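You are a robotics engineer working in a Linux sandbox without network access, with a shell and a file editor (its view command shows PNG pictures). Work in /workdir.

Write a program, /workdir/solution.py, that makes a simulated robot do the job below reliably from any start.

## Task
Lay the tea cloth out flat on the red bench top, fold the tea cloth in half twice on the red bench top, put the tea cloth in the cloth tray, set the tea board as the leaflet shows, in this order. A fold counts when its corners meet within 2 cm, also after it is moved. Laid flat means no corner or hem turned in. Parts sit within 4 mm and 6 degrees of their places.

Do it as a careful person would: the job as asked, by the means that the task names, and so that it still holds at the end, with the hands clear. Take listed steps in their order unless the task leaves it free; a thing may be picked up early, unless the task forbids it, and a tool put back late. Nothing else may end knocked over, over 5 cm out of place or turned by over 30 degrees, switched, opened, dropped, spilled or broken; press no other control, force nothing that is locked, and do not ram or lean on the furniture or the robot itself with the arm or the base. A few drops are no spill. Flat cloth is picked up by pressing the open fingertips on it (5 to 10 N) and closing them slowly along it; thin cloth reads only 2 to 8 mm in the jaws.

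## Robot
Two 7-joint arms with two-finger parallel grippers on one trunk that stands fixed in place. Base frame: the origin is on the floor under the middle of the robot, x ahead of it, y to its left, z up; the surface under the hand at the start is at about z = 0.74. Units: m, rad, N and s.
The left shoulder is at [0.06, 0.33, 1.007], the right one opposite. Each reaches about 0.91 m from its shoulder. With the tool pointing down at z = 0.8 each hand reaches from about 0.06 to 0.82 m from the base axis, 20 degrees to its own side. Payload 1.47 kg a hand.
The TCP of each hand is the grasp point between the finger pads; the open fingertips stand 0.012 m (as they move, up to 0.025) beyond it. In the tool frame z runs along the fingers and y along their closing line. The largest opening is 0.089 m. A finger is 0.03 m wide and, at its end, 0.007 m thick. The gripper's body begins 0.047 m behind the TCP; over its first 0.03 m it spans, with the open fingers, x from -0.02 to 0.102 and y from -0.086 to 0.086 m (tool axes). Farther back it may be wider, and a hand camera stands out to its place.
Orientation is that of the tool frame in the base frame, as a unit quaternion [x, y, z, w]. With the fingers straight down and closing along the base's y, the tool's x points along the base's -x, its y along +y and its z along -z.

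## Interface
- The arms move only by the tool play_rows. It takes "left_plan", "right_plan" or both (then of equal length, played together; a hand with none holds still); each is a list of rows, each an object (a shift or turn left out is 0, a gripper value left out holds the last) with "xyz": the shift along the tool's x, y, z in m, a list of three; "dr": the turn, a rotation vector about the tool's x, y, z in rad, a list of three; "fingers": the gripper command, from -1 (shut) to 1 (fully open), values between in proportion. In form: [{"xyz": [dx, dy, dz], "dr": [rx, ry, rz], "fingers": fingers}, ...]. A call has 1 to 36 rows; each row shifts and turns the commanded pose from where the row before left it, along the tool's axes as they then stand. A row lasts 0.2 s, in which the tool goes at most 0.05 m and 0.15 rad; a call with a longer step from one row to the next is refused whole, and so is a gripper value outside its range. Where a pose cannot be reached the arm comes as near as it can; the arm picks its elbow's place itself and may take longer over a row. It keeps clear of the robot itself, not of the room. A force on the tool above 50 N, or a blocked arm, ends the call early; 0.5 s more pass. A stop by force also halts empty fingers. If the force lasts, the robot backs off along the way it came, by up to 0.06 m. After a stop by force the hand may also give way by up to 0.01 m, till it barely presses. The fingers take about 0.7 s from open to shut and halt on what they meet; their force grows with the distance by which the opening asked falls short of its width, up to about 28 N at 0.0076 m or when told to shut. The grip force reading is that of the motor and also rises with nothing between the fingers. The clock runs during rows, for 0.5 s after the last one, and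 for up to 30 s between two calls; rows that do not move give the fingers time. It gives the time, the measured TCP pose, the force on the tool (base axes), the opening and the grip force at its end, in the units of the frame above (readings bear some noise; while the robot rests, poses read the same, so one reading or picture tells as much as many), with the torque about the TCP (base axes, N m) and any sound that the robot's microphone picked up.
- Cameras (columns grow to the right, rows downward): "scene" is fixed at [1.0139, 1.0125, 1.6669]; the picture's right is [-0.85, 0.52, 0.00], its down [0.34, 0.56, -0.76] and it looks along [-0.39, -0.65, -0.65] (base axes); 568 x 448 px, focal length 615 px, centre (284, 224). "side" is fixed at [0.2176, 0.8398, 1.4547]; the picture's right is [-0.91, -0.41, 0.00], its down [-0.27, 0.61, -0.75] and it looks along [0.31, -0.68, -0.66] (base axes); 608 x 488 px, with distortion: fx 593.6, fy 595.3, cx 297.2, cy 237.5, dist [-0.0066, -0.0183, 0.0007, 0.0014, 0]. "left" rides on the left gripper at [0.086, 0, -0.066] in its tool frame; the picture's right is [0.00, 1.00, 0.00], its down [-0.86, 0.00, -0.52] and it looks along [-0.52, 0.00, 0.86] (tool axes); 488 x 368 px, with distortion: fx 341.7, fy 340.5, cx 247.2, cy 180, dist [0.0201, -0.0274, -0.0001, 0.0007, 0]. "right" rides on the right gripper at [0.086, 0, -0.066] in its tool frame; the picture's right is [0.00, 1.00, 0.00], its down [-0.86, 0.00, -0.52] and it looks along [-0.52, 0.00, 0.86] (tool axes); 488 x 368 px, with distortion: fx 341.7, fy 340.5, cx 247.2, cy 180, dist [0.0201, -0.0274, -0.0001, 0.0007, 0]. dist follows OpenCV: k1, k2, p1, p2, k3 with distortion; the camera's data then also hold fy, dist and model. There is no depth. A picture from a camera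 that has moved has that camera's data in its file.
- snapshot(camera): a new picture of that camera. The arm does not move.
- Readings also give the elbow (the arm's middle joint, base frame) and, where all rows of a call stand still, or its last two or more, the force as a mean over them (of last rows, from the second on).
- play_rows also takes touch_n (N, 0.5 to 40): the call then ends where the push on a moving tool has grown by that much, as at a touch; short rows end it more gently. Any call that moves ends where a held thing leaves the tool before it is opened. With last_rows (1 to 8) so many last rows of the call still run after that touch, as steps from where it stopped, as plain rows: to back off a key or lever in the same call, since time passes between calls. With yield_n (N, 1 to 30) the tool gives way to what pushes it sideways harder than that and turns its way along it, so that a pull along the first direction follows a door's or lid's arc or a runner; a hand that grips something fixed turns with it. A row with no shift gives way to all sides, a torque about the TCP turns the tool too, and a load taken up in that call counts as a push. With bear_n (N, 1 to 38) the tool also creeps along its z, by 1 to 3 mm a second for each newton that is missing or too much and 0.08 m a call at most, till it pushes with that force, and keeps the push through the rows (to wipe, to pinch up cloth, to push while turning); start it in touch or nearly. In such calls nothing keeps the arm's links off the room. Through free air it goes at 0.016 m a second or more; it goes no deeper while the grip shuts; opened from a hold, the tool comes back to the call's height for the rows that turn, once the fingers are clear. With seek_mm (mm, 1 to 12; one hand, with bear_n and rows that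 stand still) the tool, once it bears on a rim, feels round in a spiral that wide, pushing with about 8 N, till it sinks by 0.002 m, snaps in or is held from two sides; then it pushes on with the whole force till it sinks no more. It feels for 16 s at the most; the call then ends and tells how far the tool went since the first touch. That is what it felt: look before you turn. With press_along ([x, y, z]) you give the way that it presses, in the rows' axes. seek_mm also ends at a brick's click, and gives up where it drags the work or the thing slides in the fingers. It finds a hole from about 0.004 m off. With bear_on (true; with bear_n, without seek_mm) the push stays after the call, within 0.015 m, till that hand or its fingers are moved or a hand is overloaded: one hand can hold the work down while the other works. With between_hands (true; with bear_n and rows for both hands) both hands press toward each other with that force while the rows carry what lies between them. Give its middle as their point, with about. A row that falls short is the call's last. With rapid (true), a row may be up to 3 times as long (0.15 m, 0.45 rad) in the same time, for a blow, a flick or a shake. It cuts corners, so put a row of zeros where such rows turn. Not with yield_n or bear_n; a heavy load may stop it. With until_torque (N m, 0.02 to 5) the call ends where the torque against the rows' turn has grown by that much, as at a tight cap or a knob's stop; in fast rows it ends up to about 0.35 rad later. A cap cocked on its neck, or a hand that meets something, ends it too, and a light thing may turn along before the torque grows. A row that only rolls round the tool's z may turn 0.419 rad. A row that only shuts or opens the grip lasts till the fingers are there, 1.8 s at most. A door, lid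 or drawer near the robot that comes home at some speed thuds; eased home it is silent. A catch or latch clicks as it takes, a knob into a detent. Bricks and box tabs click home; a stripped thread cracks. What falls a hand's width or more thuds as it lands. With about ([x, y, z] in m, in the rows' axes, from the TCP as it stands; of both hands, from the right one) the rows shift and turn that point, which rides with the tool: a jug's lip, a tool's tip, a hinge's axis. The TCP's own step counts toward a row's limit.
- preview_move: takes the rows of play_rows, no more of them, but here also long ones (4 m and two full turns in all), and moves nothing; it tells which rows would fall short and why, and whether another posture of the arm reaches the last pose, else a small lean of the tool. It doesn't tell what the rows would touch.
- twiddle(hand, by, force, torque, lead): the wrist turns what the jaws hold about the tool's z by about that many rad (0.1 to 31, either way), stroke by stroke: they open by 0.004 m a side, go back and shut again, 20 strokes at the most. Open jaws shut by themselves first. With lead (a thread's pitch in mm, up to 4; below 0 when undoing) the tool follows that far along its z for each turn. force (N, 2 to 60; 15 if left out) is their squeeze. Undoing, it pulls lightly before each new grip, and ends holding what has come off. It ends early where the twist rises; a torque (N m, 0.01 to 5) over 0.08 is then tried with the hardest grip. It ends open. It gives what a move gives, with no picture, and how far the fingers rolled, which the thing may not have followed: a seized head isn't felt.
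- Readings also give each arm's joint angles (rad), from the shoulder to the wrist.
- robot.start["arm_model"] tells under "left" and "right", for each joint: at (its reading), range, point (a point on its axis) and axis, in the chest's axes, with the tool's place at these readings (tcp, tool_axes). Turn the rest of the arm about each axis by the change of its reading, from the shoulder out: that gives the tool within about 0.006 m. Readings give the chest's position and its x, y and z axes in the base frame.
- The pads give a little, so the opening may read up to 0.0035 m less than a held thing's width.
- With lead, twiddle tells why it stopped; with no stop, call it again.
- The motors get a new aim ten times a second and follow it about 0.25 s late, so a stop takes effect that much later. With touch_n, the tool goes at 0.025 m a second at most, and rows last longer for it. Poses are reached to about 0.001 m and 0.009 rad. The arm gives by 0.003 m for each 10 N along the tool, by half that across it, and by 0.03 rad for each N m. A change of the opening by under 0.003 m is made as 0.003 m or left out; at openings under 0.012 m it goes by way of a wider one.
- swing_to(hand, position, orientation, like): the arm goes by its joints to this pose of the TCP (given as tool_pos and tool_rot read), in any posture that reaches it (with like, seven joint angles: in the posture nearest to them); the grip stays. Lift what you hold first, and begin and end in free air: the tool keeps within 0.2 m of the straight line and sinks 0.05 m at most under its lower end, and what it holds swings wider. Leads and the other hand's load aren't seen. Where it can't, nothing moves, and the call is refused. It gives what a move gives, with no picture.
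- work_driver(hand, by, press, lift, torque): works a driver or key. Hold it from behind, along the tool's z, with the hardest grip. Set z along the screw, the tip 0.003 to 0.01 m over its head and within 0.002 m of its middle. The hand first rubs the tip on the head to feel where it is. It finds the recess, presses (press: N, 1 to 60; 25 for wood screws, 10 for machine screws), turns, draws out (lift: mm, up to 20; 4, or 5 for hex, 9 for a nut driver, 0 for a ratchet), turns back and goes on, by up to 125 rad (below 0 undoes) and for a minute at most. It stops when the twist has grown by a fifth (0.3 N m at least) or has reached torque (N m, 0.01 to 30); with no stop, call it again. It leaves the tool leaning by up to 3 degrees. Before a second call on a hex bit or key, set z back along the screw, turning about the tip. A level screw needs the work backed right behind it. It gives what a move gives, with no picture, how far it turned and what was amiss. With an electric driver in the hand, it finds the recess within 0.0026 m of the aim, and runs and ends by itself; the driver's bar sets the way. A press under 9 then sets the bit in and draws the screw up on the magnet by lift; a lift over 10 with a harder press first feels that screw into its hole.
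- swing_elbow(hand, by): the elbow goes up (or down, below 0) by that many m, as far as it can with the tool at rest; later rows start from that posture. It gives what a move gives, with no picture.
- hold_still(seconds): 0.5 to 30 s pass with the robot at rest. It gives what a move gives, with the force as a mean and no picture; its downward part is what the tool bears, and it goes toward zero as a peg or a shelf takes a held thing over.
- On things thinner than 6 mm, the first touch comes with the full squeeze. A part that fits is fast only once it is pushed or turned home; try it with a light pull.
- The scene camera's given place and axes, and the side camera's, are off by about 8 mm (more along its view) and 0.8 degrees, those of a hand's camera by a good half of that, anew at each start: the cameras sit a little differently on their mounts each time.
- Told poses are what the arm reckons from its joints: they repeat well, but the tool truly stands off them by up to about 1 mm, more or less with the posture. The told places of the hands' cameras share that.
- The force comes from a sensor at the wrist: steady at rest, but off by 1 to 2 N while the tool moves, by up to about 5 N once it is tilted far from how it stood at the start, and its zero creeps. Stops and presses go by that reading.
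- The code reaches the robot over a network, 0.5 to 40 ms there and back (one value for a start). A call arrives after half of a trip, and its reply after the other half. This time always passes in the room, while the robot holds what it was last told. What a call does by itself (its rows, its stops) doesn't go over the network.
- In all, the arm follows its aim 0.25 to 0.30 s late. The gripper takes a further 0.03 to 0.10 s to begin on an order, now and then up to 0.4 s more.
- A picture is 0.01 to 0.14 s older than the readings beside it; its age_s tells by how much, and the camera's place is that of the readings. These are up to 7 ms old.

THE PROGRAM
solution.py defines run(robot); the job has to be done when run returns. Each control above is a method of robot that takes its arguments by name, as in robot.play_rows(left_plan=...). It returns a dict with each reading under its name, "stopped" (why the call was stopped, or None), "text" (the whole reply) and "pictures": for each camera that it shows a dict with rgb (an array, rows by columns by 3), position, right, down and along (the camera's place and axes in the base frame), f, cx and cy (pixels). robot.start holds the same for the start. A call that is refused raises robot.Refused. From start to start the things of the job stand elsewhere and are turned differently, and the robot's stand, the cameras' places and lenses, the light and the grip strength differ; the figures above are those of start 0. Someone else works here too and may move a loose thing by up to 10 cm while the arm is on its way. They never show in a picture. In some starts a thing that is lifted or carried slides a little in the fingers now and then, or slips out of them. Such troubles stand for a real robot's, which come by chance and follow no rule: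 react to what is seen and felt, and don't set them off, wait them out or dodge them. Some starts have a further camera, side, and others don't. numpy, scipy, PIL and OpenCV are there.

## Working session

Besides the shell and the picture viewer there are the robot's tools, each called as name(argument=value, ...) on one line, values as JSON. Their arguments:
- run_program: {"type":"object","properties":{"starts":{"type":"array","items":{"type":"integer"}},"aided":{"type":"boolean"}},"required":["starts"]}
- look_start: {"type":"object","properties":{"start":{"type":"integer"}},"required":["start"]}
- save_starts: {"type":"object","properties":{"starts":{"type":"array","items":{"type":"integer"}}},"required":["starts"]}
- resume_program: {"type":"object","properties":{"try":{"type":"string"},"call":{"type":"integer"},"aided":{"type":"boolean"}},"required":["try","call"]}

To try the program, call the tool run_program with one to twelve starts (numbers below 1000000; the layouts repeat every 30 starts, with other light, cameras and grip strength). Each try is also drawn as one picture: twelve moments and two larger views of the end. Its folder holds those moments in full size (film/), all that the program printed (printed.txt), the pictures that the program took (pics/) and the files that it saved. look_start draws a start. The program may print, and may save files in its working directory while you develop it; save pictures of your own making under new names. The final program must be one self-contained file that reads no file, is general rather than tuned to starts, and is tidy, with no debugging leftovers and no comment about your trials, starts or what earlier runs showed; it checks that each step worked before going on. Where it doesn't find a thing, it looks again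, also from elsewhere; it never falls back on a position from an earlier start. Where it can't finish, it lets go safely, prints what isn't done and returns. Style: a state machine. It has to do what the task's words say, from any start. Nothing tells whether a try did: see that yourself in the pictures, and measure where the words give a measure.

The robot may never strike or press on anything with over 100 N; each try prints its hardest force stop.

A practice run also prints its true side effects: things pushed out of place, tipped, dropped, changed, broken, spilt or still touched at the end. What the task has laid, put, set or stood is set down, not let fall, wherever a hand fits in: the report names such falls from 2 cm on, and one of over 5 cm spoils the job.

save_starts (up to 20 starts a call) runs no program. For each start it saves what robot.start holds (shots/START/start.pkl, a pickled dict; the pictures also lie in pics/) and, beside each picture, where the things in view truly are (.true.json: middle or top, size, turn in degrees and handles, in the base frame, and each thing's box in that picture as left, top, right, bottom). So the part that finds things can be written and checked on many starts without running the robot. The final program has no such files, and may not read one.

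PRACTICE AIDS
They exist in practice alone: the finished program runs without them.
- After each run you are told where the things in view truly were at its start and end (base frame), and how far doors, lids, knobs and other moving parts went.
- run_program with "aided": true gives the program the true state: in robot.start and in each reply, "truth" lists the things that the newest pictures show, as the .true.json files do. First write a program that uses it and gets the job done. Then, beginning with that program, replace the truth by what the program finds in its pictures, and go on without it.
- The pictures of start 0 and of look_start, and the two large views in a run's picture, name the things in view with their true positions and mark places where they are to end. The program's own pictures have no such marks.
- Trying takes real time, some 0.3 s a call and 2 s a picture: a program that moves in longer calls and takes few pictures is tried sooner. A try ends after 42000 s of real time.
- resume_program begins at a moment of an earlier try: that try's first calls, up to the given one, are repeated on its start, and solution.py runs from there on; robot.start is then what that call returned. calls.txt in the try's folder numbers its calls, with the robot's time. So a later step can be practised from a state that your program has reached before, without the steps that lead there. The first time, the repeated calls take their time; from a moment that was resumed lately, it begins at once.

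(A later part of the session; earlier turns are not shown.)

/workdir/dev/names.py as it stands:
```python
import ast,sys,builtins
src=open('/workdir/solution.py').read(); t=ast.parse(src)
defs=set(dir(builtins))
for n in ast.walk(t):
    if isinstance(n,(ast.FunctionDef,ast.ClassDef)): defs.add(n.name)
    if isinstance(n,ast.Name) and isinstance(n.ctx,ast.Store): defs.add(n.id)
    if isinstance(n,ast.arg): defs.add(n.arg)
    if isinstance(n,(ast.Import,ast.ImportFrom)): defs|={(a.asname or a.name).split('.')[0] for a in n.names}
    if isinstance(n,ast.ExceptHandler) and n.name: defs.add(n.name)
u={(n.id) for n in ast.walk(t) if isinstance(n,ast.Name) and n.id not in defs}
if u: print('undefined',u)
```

```bash
cd /workdir; for s in 135 123 154 167 176; do echo "== $s"; grep "SEAT\|SEEK\|TROUB\|SLIP\|straight\|width\|none\|held" runs/074_start$s/log.txt | sed 's/(array(//; s/)//g; s/ q \[.*//' | cut -c1-200 | awk '/held/{h=$0; next} /SEAT/{print $0 h; next} {print}' | sed 's/  */ /g'; done
```

```text
== 135
 SEAT pot dz .0080 [-.305 -.843] held [-.1 1.9] 0 [.77 .832]
 SEEK dz -.0017 [-8.105 -3.843] time: 103.0 left_tool_pos: [.313 .5623 .8065] left_tool_rot: [.925 .381 -.001 .004] left_ft_force: [-1.0 -3.8 7.8] left_mean force: [.73 -1.46 6.6] left_torque: [.07 
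 SEAT strainer dz .0009 [.657 .743] held [-1. -.2] 1 [.82 .866]
 SEAT lid dz .0004 [ 1.044 -.263] held [-.5 1. ] 1 [.833 .864]
 SEAT caddy dz -.0001 [.803 .207] held [ 1.2 -.5] 0 [.771 .835]
straighten right [-.076 -.092 .273]
 SEAT cup dz .0084 [.312 .252] held [1.2 .7] 0 [.769 .807]
 SEEK dz -.0008 [ .212 -.248] time: 293.7 left_tool_pos: [.233 .6031 .7926] left_tool_rot: [.953 .301 .006 -.003] left_ft_force: [.1 -.4 -.2] left_mean force: [-.68 -1.65 4.14] left_torque: [.0 .02 
 SEAT cup dz .0100 [.596 .132] held [-.9 -.8] 0 [.772 .81]
 SEEK dz .0004 [ .396 -1.768] time: 334.3 left_tool_pos: [.2393 .538 .7938] left_tool_rot: [.907 .421 .0 -.002] left_ft_force: [-.4 -.1 .3] left_mean force: [-.6 -2.1 4.66] left_torque: [-.05 -.04 .
 SEAT cup dz .0002 [-.148 -.32 ] held [ .8 -.7] 0 [.77 .809]
 SEAT cup dz -.0003 [.18 .215] held [1.3 .9] 0 [.77 .808]
== 123
width .0
TROUBLE the grip on the pot is not right [.488 .113 .846] [ .398 -.455 1.081] call? 73.3
straighten right [-.075 -.173 .23 ]
 SEAT pot dz .0042 [.477 .802] held [-4.3 -.5] 0 [.769 .831]
 SEEK dz -.0013 [-6.423 -.898] time: 161.4 left_tool_pos: [.4399 .6496 .8069] left_tool_rot: [.931 .366 .002 .004] left_ft_force: [2.6 .7 6.8] left_mean force: [1.63 .39 6.93] left_torque: [-.11 -.0
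straighten left [ .088 -.076 .274]
 SEAT strainer dz .0340 [-.39 -.308] held [-3.2 .4] 1 [.82 .866]
 SEEK dz .0012 [ .41 -.808] time: 251.2 left_tool_pos: [.4406 .6458 .8369] left_tool_rot: [.968 .252 .003 -.001] left_ft_force: [1.0 -1.2 8.0] left_mean force: [.86 .31 6.69] left_torque: [-.09 -.0
 SEAT lid dz .0066 [ .473 -.12 ] held [-.1 .2] 0 [.825 .856]
 SEEK dz .0057 [1.173 1.38 ] time: 303.0 left_tool_pos: [.4413 .6472 .8597] left_tool_rot: [.942 .336 .0 -.004] left_ft_force: [-3.0 -.1 8.3] left_mean force: [-.48 -.24 7.34] left_torque: [.05 .12 
TROUBLE the lid does not go into its place [.392 .144 .84 ] [ .399 -.454 1.082] call? 318.6
 SEAT lid dz .0109 [.726 .144] held [-2.2 .2] 0 [.826 .856]
 SEEK dz .0050 [1.426 1.044] time: 379.4 left_tool_pos: [.4416 .6468 .859] left_tool_rot: [.941 .34 -.004 -.001] left_ft_force: [-.3 -.3 .6] left_mean force: [-.48 -1.11 4.38] left_torque: [.02 -.02
 lid [.44 .646] SLIP [-78.8 171.8] 0 [.74 .77] t 386.5
straighten right [-.075 -.169 .233]
 SEAT lid dz -.0002 [.419 .795] held [-.2 .3] 0 [.83 .86]
straighten left [ .09 -.074 .274]
 SEAT caddy dz .0093 [ .981 -.152] held [-1.8 -.7] 0 [.769 .833]
 SEEK dz .0014 [ .981 -5.052] time: 529.0 left_tool_pos: [.4398 .5446 .8128] left_tool_rot: [.963 .271 .009 -.013] left_ft_force: [.1 .3 .2] left_mean force: [.48 .3 6.49] left_torque: [.02 -.06 .01
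 SEAT cup dz -.0011 [.692 .374] held [-3.1 .5] 0 [.768 .806]
 SEAT cup dz .0004 [-.589 .424] held [-2.8 -.6] 0 [.77 .809]
 SEAT cup dz -.0005 [.654 .482] held [.6 .5] 0 [.769 .807]
 SEAT cup dz .0112 [ .226 -.324] held [-.2 .1] 1 [.76 .799]
 SEEK dz .0111 [-1.474 1.376] time: 697.9 left_tool_pos: [.3537 .4993 .8045] left_tool_rot: [.936 .352 -.004 .002] left_ft_force: [.9 -.3 -.8] left_mean force: [-.39 -1.26 7.77] left_torque: [.02 -
TROUBLE the cup does not go into its place [ .349 -.162 .843] [ .402 -.455 1.081] call? 714.6
 SEAT cup dz .0012 [.215 .276] held [ . -.7] 0 [.767 .806]
== 154
straighten right [-.074 -.17 .233]
 SEAT pot dz .0085 [-.307 -.187] held [-.6 -1.5] 0 [.77 .832]
 SEEK dz -.0032 [.393 6.613] time: 144.1 left_tool_pos: [.288 .1751 .805] left_tool_rot: [.953 -.303 .002 .003] left_ft_force: [-.5 -.2 5.2] left_mean force: [-1.11 -.47 7.07] left_torque: [-.1 -.11
straighten left [-.046 .201 .215]
width .0
TROUBLE the grip on the strainer is not right [ .348 -.266 .849] [ .399 -.549 1.08 ] call? 179.0
straighten left [-.048 .207 .209]
straighten right [-.073 -.155 .244]
 SEAT strainer dz .0003 [-.311 -.218] held [-.3 -.6] 0 [.823 .869]
straighten left [-.048 .148 .254]
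 SEAT lid dz .0003 [ .474 -.603] held [.8 .4] 0 [.83 .86]
 SEAT caddy dz -.0009 [-.658 -.361] held [-.3 . ] 0 [.773 .838]
 SEAT cup dz -.0004 [-.671 -.312] held [-.2 -.5] 1 [.768 .807]
 SEAT cup dz .0085 [-.359 -.345] held [1. .2] 0 [.771 .809]
 SEEK dz -.0007 [-1.759 -.545] time: 526.8 left_tool_pos: [.3632 .1733 .7927] left_tool_rot: [.965 .261 -.001 -.001] left_ft_force: [-.5 -.3 .5] left_mean force: [-2.15 -.11 5.8] left_torque: [-.01 
 SEAT cup dz .0091 [.283 .274] held [-1.2 -1.9] 0 [.771 .809]
 SEEK dz -.0001 [-1.117 .874] time: 590.1 left_tool_pos: [.3781 .2368 .7933] left_tool_rot: [.856 -.517 -.001 -.002] left_ft_force: [-.5 .2 .4] left_mean force: [-2.31 .79 5.73] left_torque: [-.01 
 SEAT cup dz .0086 [-.121 -.128] held [ 1.9 -.5] 0 [.77 .808]
 SEEK dz -.0003 [-2.221 -.128] time: 655.5 left_tool_pos: [.3919 .2984 .7931] left_tool_rot: [.967 .255 -.001 -.002] left_ft_force: [.3 -.1 .3] left_mean force: [-2.24 -.35 5.86] left_torque: [-.01 
== 167
straighten right [-.073 -.153 .244]
width .0
TROUBLE the grip on the pot is not right [ .38 -.201 .846] [ .399 -.55 1.08 ] call? 114.8
straighten right [-.072 -.148 .248]
 SEAT pot dz -.0005 [-.206 .386] held [ 1.2 -.8] 0 [.769 .832]
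 SEAT strainer dz .0001 [.364 .205] held [ .1 -.7] 1 [.823 .869]
straighten left [ .163 -.112 .222]
 SEAT lid dz -.0002 [.288 .064] held [ 2.1 -1. ] 0 [.83 .86]
 SEAT caddy dz -.0005 [.922 .158] held [-2.3 -.6] 0 [.77 .834]
 SEAT cup dz .0080 [.09 .174] held [2.1 .5] 0 [.771 .809]
 SEEK dz -.0007 [-.51 -2.326] time: 460.6 left_tool_pos: [.4024 .4762 .7927] left_tool_rot: [.979 .204 .002 -.005] left_ft_force: [.7 -.6 1.0] left_mean force: [.55 .05 6.81] left_torque: [-.01 .1 
 SEAT cup dz .0093 [ .647 -.214] held [-.9 .3] 0 [.77 .809]
 SEEK dz -.0000 [ .247 -2.814] time: 503.3 left_tool_pos: [.4101 .4089 .7934] left_tool_rot: [.911 .412 .004 -.005] left_ft_force: [2.0 -2.7 .0] left_mean force: [-.32 .81 6.64] left_torque: [-.07 .
 SEAT cup dz .0001 [.606 .106] held [.7 .1] 1 [.769 .808]
 SEAT cup dz -.0007 [ .262 -.239] held [.6 .8] 0 [.771 .81]
== 176
straighten right [-.074 -.152 .245]
 SEAT pot dz -.0008 [.392 .047] held [ 3.4 -.1] 0 [.77 .832]
 SEAT strainer dz .0002 [ .471 -.06 ] held [.8 1.2] 0 [.822 .867]
 lid [ .333 -.221] SLIP [ -91.8 -463.4] 0 [.762 .792] t 227.9
straighten left [ .088 -.072 .275]
none lid
straighten right [-.07 -.186 .222]
 SEAT caddy dz -.0003 [.074 .341] held [ 1.2 -1.4] 0 [.77 .834]
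 SEAT cup dz -.0006 [ .282 -.41 ] held [2.6 .1] 0 [.771 .809]
 SEAT cup dz -.0008 [ .273 -.401] held [1.6 1.1] 0 [.773 .811]
 SEAT cup dz -.0004 [.685 .038] held [ 1.8 -1.9] 0 [.77 .808]
straighten left [ .117 -.092 .258]
 SEAT cup dz -.0003 [ .404 -.618] held [ 3. -.9] 1 [.771 .81]
```

```bash
cd /workdir && ls dev && cat dev/mk.sh && wc -l dev/*.py
```

```text
base0.py
cols.sh
e1.py
e10.py
e11.py
e12.py
e13.py
e14.py
e15.py
e16.py
e17.py
e18.py
e19.py
e2.py
e20.py
e21.py
e22.py
e23.py
e24.py
e25.py
e26.py
e26_good.py
e27.py
e28.py
e29.py
e3.py
e4.py
e5.py
e6.py
e7.py
e8.py
e9.py
head.py
last.sh
lay.py
ld.py
m_arm.py
m_bench.py
m_cloth.py
m_geo.py
m_parts.py
m_view.py
mk.sh
mock.py
mock2.py
mont.py
mounts071.pkl
names.py
osh.sh
rows.sh
show.sh
t1.py
t2.py
tipshow.py
variant.txt
vis0.py
x_cloth.py
x_dbg.py
x_truth.py
#!/bin/bash
cd /workdir/dev; cat head.py m_geo.py m_arm.py m_view.py m_bench.py m_parts.py m_cloth.py x_dbg.py "$@" > ../solution.py; python3 -m py_compile ../solution.py && rm -rf ../__pycache__
python3 /workdir/dev/names.py
   130 dev/base0.py
    20 dev/e1.py
    17 dev/e10.py
    51 dev/e11.py
    29 dev/e12.py
    24 dev/e13.py
    21 dev/e14.py
    19 dev/e15.py
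    16 dev/e16.py
    31 dev/e17.py
    18 dev/e18.py
    19 dev/e19.py
    24 dev/e2.py
    25 dev/e20.py
    28 dev/e21.py
    30 dev/e22.py
    39 dev/e23.py
    10 dev/e24.py
    41 dev/e25.py
    17 dev/e26.py
    17 dev/e26_good.py
    29 dev/e27.py
    16 dev/e28.py
    18 dev/e29.py
    21 dev/e3.py
    35 dev/e4.py
    32 dev/e5.py
    37 dev/e6.py
    46 dev/e7.py
    41 dev/e8.py
    45 dev/e9.py
     9 dev/head.py
    29 dev/lay.py
     7 dev/ld.py
   113 dev/m_arm.py
   259 dev/m_bench.py
   431 dev/m_cloth.py
   126 dev/m_geo.py
   253 dev/m_parts.py
   101 dev/m_view.py
    47 dev/mock.py
    45 dev/mock2.py
    18 dev/mont.py
    11 dev/names.py
    22 dev/t1.py
    15 dev/t2.py
    18 dev/tipshow.py
    38 dev/vis0.py
   265 dev/x_cloth.py
    68 dev/x_dbg.py
    78 dev/x_truth.py
  2899 total
```

```bash
cd /workdir && cat dev/head.py dev/m_geo.py dev/m_arm.py dev/m_view.py 2>/dev/null
```

```text
import numpy as np, cv2, json, pickle, os, sys
from collections import namedtuple
from scipy import ndimage, optimize, spatial
from scipy.spatial.transform import Rotation as Rot
START = int(os.getcwd().split('start')[-1].split('_')[0]) if 'start' in os.getcwd() else 0
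_log = open('log.txt', 'a') if 'runs' in os.getcwd() else sys.stdout
def log(*a): print(' '.join(str(x) for x in a).replace(', ', ' ').replace(' 0.', ' .').replace('[0.', '[.').replace('-0.', '-.').replace('np.float64', ''), file=_log, flush=True)
np.set_printoptions(precision=3, suppress=True, linewidth=200)
def truth(rep, name): return [t for t in rep.get('truth', []) if t['name'] == name]
PI = np.pi
HANDS = ("left", "right")
OTHER = {"left": "right", "right": "left"}
SIDE = {"left": 1.0, "right": -1.0}
SHOULDER = {"left": np.array([0.06, 0.33, 1.007]), "right": np.array([0.06, -0.33, 1.007])}
BENCH_Z = 0.74
OPEN = 0.089
CAMERA_AT = np.array([0.086, 0.0, -0.066])
CAMERA_AXES = np.array([[0, 1, 0], [-0.855, 0, -0.518], [-0.518, 0, 0.855]]).T
CAMERA_TILT = 0.545
HAND_BALLS = np.array([  # x, y, z in the tool frame and radius
    [0, 0, 0.005, 0.022], [0, 0.03, -0.055, 0.04], [0, -0.03, -0.055, 0.04], [0, 0, -0.11, 0.058],
    [-0.03, 0, -0.11, 0.035], [0.088, 0, -0.072, 0.03], [0, 0, -0.18, 0.05], [0, 0, -0.25, 0.06]])


class Trouble(Exception):
    """A step did not come out as it should."""


def wrap(angle):
    return (angle + PI) % (2 * PI) - PI


def norm(v):
    return np.linalg.norm(v, axis=-1)


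def unit(v):
    return np.asarray(v, float) / max(norm(v), 1e-12)


def heading(angle):
    return np.array([np.cos(angle), np.sin(angle)])


def angle_of(v):
    return float(np.arctan2(v[1], v[0]))


def across(v):
    return np.array([-v[1], v[0]])


def turned(v, angle):
    return np.asarray(v, float) @ np.array([heading(angle), across(heading(angle))])


def above(xy, height):
    return np.array([xy[0], xy[1], BENCH_Z + height])


def tip_length(width):
    """How far the fingertips stand beyond the TCP at an opening."""
    return np.sqrt(0.055 ** 2 - (width / 2 - 0.009) ** 2) - 0.030


def finger_command(width):
    return float(np.clip(2 * width / OPEN - 1, -1, 1))


# A pose is [x, y, z, yaw, lean x, lean y]. The hand's camera looks along the yaw, the
# jaws close across it, and the lean is the way in which the fingers tip from straight down.

def rotation(pose):
    lean = Rot.from_rotvec([pose[5], -pose[4], 0]).as_matrix()
    return lean @ Rot.from_euler("z", pose[3]).as_matrix() @ np.diag([-1.0, 1.0, -1.0])


def easy_yaw(hand, point):
    """The yaw at which the last joint stands in the middle of its range."""
    return angle_of(point[:2] - SHOULDER[hand][:2]) + PI


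def twist(hand, point, yaw):
    return wrap(yaw - easy_yaw(hand, point))


def flange_of(hand, pose):
    """Where the last joint is, seen from the shoulder."""
    return pose[:3] - 0.2467 * rotation(pose)[:, 2] - SHOULDER[hand]


def wrist_distance(hand, pose):
    z, flange = rotation(pose)[:, 2], flange_of(hand, pose)
    return norm(flange - 0.076 * unit(flange - z * (flange @ z)))


def reach(hand, xy):
    return norm(np.asarray(xy)[..., :2] - SHOULDER[hand][:2])


def pose_at(hand, point, yaw, lean=(0, 0), beyond=0.0):
    """The pose with the spot `beyond` the TCP at a point, leaning outward if the reach needs it."""
    point = np.asarray(point, float)
    outward = unit(point[:2] - SHOULDER[hand][:2])
    for extra in np.arange(0, 0.9, 0.01):
        pose = np.r_[point, yaw, np.add(lean, extra * outward)]
        pose[:3] -= beyond * rotation(pose)[:, 2]
        if wrist_distance(hand, pose) < 0.636:
            break
    return pose


def view_pose(target, distance, yaw, tilt=CAMERA_TILT, hand=None):
    """The pose that aims a hand's camera at a target. The full tilt looks straight down; with
    the hand named, it looks as much aslant as keeps the wrist in reach and away from the shoulder."""
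    outward = unit(target[:2] - SHOULDER[hand][:2]) if hand else 0
    for extra in sorted(np.arange(-0.6, 0.9, 0.02), key=abs):
        pose = np.r_[0, 0, 0, yaw, extra * outward - tilt * heading(yaw)]
        pose[:3] = target - rotation(pose) @ (CAMERA_AT + distance * CAMERA_AXES[:, 2])
        if not hand or wrist_distance(hand, pose) < 0.63 and norm(flange_of(hand, pose)[:2]) > 0.28:
            break
    return pose


def hand_balls(hand, pose):
    R = rotation(pose)
    centres = pose[:3] + HAND_BALLS[:, :3] @ R.T
    inward = unit(SHOULDER[hand] - centres[-1])
    centres = np.vstack([centres, centres[-1] + 0.076 * unit(inward - R[:, 2] * (inward @ R[:, 2]))])
    return centres, np.r_[HAND_BALLS[:, 3], 0.06]


def hand_gap(left, right):
    (a, ra), (b, rb) = hand_balls("left", left), hand_balls("right", right)
    return (norm(a[:, None] - b[None]) - ra[:, None] - rb[None]).min()
HOME = {"left": np.array([0.44, 0.45, 1.1, PI, 0, 0]), "right": np.array([0.44, -0.27, 1.1, PI, 0, 0])}


class Arms:
    """Moves both arms through lists of poses and keeps the last readings."""

    def __init__(self, robot):
        self.robot = robot
        self.last = robot.start
        self.mounts = {hand: np.zeros(6) for hand in HANDS}
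        self.rest = {"left": pose_at("left", [0.42, 0.58, 1.08], PI), "right": pose_at("right", [0.42, -0.35, 1.08], PI)}

    def pose(self, hand):
        R = Rot.from_quat(self.last[hand + "_tool_rot"]).as_matrix()
        lean = unit(R[:2, 2]) * np.arctan2(norm(R[:2, 2]), -R[2, 2])
        level = Rot.from_rotvec([lean[1], -lean[0], 0]).as_matrix().T @ R
        return np.r_[self.last[hand + "_tool_pos"], angle_of(-level[:, 0]), lean]

    def width(self, hand):
        return self.last[hand + "_width"]

    def tip(self, hand):
        pose = self.pose(hand)
        return pose[:3] + tip_length(self.width(hand)) * rotation(pose)[:, 2]

    def force(self, hand):
        return np.array(self.last.get(hand + "_mean force", self.last[hand + "_ft_force"]))

    def play(self, plans, **options):
        self.last = self.robot.play_rows(**{hand + "_plan": rows for hand, rows in plans.items()}, **options)
        return self.last["stopped"]

    def rows(self, ways, step, turn):
        tracks = {}
        for hand, way in ways.items():
            track = np.vstack([self.pose(hand), way])
            track[:, 3] = [easy_yaw(hand, p) + twist(hand, p, p[3]) for p in track]
            tracks[hand] = track
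        legs = np.diff(np.array(list(tracks.values())), axis=1)
        counts = np.ceil(np.maximum(norm(legs[..., :3]) / step, norm(legs[..., 3:]) / turn).max(0) + 1e-6).astype(int)
        plans = {}
        for hand, track in tracks.items():
            poses = np.vstack([track[:1]] + [np.linspace(track[i], track[i + 1], n + 1)[1:] for i, n in enumerate(counts)])
            turns = [rotation(p) for p in poses]
            plans[hand] = [{"xyz": (turns[i].T @ (poses[i + 1, :3] - poses[i, :3])).tolist(),
                            "dr": Rot.from_matrix(turns[i].T @ turns[i + 1]).as_rotvec().tolist()}
                           for i in range(len(poses) - 1)]
        return plans

    def move(self, ways, step=0.045, turn=0.13, width=None, **options):
        """Takes each hand through its poses. Returns why it stopped if options allow a stop."""
        ways = {hand: np.atleast_2d(way) for hand, way in ways.items()}
        if step <= 0.005:
            self.wait(0.5)
        plans = self.rows(ways, step, turn)
        if width is not None:
            for rows in plans.values():
                rows[0]["fingers"] = finger_command(width)
        for first in range(0, len(next(iter(plans.values()))), 36):
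            stopped = self.play({hand: rows[first:first + 36] for hand, rows in plans.items()}, **options)
            if stopped and options:
                return stopped
            if stopped:
                raise Trouble("a move was stopped: " + str(stopped))
        for hand, way in ways.items():
            if norm(self.pose(hand)[:3] - way[-1, :3]) > 0.015:
                log("SHORT", hand, way[-1], self.pose(hand), self.last[hand + "_joint angles"])
                raise Trouble("the %s hand fell short" % hand)
        return None

    def shift(self, hands, by, **options):
        return self.move({hand: self.pose(hand) + np.r_[by, 0, 0, 0] for hand in hands}, **options)

    def grip(self, hands, width):
        self.play({hand: [{"fingers": finger_command(width)}] for hand in hands})

    def wait(self, seconds):
        self.last = self.robot.hold_still(seconds=seconds)

    def swing(self, hand, pose):
        """Goes to a pose by the joints, into the posture with the elbow up and the wrist untwisted."""
        bearing = easy_yaw(hand, pose) - PI
        like = [-SIDE[hand] * bearing, -0.3, 0, 2.0, 0, 1.4, 0]
        self.last = self.robot.swing_to(hand=hand, position=pose[:3].tolist(), like=like,
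                                        orientation=Rot.from_matrix(rotation(pose)).as_quat().tolist())

    def straighten(self, hand):
        """Brings back an elbow that has wandered aside. The hand has to be at rest."""
        elbow = np.array(self.last[hand + "_elbow"]) - SHOULDER[hand]
        if abs(elbow[:2] @ across(unit(flange_of(hand, self.pose(hand))[:2]))) > 0.1 or elbow[2] < 0.2:
            dbg(log, "straighten", hand, elbow)
            self.move({hand: HOME[hand]})
            self.swing(hand, HOME[hand])
            self.move({hand: self.rest[hand]})

    def view(self, hand):
        self.wait(0.5)
        self.shot = self.robot.snapshot(camera=hand)
        view = View(self.shot["pictures"][hand], self.width(hand), self.mounts[hand])
        view.hide(*self.balls(OTHER[hand]))
        return view

    def balls(self, hand):
        """Balls that cover an arm as it stands."""
        centres, radii = hand_balls(hand, self.pose(hand))
        elbow = np.array(self.last[hand + "_elbow"])
        links = np.vstack([np.linspace(centres[-1], elbow, 7)[1:], np.linspace(elbow, SHOULDER[hand], 5)[1:]])
        return np.vstack([centres, links]), np.r_[radii, np.full(len(links), 0.065)]

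    def clearance(self, hand, pose):
        """The gap that a hand would have to the other arm."""
        (a, ra), (b, rb) = hand_balls(hand, pose), self.balls(OTHER[hand])
        return (norm(a[:, None] - b[None]) - ra[:, None] - rb[None]).min()
class View:
    """One picture of a hand's camera, with its geometry."""

    def __init__(self, picture, width, mount=np.zeros(6)):
        self.rgb = picture["rgb"]
        self.told = np.array(picture["position"], float), np.array([picture["right"], picture["down"], picture["along"]], float).T
        self.seat(mount)
        self.K = np.array([[picture["f"], 0, picture["cx"]], [0, picture.get("fy", picture["f"]), picture["cy"]], [0, 0, 1.0]])
        self.dist = np.array(picture.get("dist", np.zeros(5)), float)
        self.clear = np.full(self.rgb.shape[:2], 255, np.uint8)
        end = tip_length(width) + 0.003
        for side in (-1, 1):
            box = [[x, side * (width / 2 + y), z] for x in (-0.018, 0.018)
                   for y, z in ((-0.003, end), (0.011, end), (-0.003, -0.05), (0.034, -0.05))]
            outline = self.pixels((np.array(box) - CAMERA_AT) @ CAMERA_AXES)
            cv2.fillConvexPoly(self.clear, cv2.convexHull(outline.astype(np.int32)), 0)

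    def tints(self):
        """Green over red, blue over green, and brightness, as logarithms less those of the bench."""
        level = np.log(cv2.GaussianBlur(self.rgb.astype(np.float32), (0, 0), 0.8) + 6)
        layers = level[..., 1] - level[..., 0], level[..., 2] - level[..., 1], level.mean(-1)
        seen = self.clear > 0
        bench = seen & (layers[0] < np.percentile(layers[0][seen], 10) + 0.15)
        return np.dstack([layer - np.median(layer[bench]) for layer in layers])

    def seat(self, mount):
        """Corrects the told place of the camera by a shift and a turn in its own axes."""
        eye, axes = self.told
        self.eye, self.axes = eye + axes @ mount[:3], axes @ Rot.from_rotvec(mount[3:]).as_matrix()
        return self

    def hide(self, centres, radii):
        """Marks what lies behind these balls as not shown."""
        seen = (centres - self.eye) @ self.axes
        for spot, pixel, radius in zip(seen, self.pixels(seen), radii):
            if spot[2] > 0.03 and norm(spot[:2]) < 1.1 * spot[2] + radius:
                size = self.K[0, 0] * radius * norm(spot) / spot[2] ** 2
                cv2.circle(self.clear, tuple(int(v) for v in pixel), int(size), 0, -1)

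    def pixels(self, seen):
        depth = np.maximum(seen[..., 2], 1e-3)
        x, y = seen[..., 0] / depth, seen[..., 1] / depth
        r = np.minimum(x * x + y * y, 1.2)
        k1, k2, p1, p2, k3 = self.dist
        gain = 1 + r * (k1 + r * (k2 + r * k3))
        u = x * gain + 2 * p1 * x * y + p2 * (r + 2 * x * x)
        v = y * gain + p1 * (r + 2 * y * y) + 2 * p2 * x * y
        return np.stack([self.K[0, 0] * u + self.K[0, 2], self.K[1, 1] * v + self.K[1, 2]], -1)

    def project(self, points):
        return self.pixels((np.asarray(points, float) - self.eye) @ self.axes)

    def ground(self, pixels, z):
        """Where the rays through the pixels meet the level z."""
        pixels = np.asarray(pixels, float)
        flat = cv2.undistortPoints(pixels.reshape(-1, 1, 2), self.K, self.dist).reshape(-1, 2)
        rays = np.c_[flat, np.ones(len(flat))] @ self.axes.T
        return (self.eye + rays * ((z - self.eye[2]) / rays[:, 2])[:, None]).reshape(pixels.shape[:-1] + (3,))

    def plan(self, grid, z, image=None):
        """The picture drawn onto a level grid, and which cells it shows."""
        pixels = self.project(np.dstack([grid.points(), np.full(grid.shape, z)])).astype(np.float32)
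        return (cv2.remap(self.rgb if image is None else image, pixels, None, cv2.INTER_LINEAR),
                cv2.remap(self.clear, pixels, None, cv2.INTER_NEAREST) > 0)


class Grid:
    """Square cells over a part of the bench; rows run along x and columns along y."""

    def __init__(self, low, high, cell):
        self.low, self.cell = np.asarray(low, float), cell
        self.shape = tuple(np.ceil((np.asarray(high) - self.low) / cell).astype(int))

    def points(self):
        return self.low + self.cell * np.moveaxis(np.indices(self.shape), 0, -1)

    def polygon(self, corners):
        index = np.rint(16 * (np.asarray(corners)[:, ::-1] - self.low[::-1]) / self.cell).astype(np.int32)
        return cv2.fillPoly(np.zeros(self.shape, np.uint8), [index], 1, shift=4) > 0

    def sample(self, image, points, outside=0.0):
        index = (np.asarray(points, float)[..., :2] - self.low) / self.cell
        values = ndimage.map_coordinates(image, index.reshape(-1, 2).T, output=np.float32, order=1, cval=outside)
        return values.reshape(index.shape[:-1])


def largest(mask):
    labels, count = ndimage.label(mask)
    return labels == 1 + np.argmax(np.bincount(labels.ravel())[1:]) if count else mask


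def falls(profiles, offsets):
    """The offset at which each profile falls most steeply."""
    slope = -np.gradient(profiles, axis=1)
    weights = np.maximum(slope - 0.6 * slope.max(1, keepdims=True), 0) + 1e-9
    return (weights * offsets).sum(1) / weights.sum(1)


def lookup(image, pixels):
    index = np.moveaxis(np.rint(pixels).astype(int), -1, 0)
    return image[index[1].clip(0, image.shape[0] - 1), index[0].clip(0, image.shape[1] - 1)]
```

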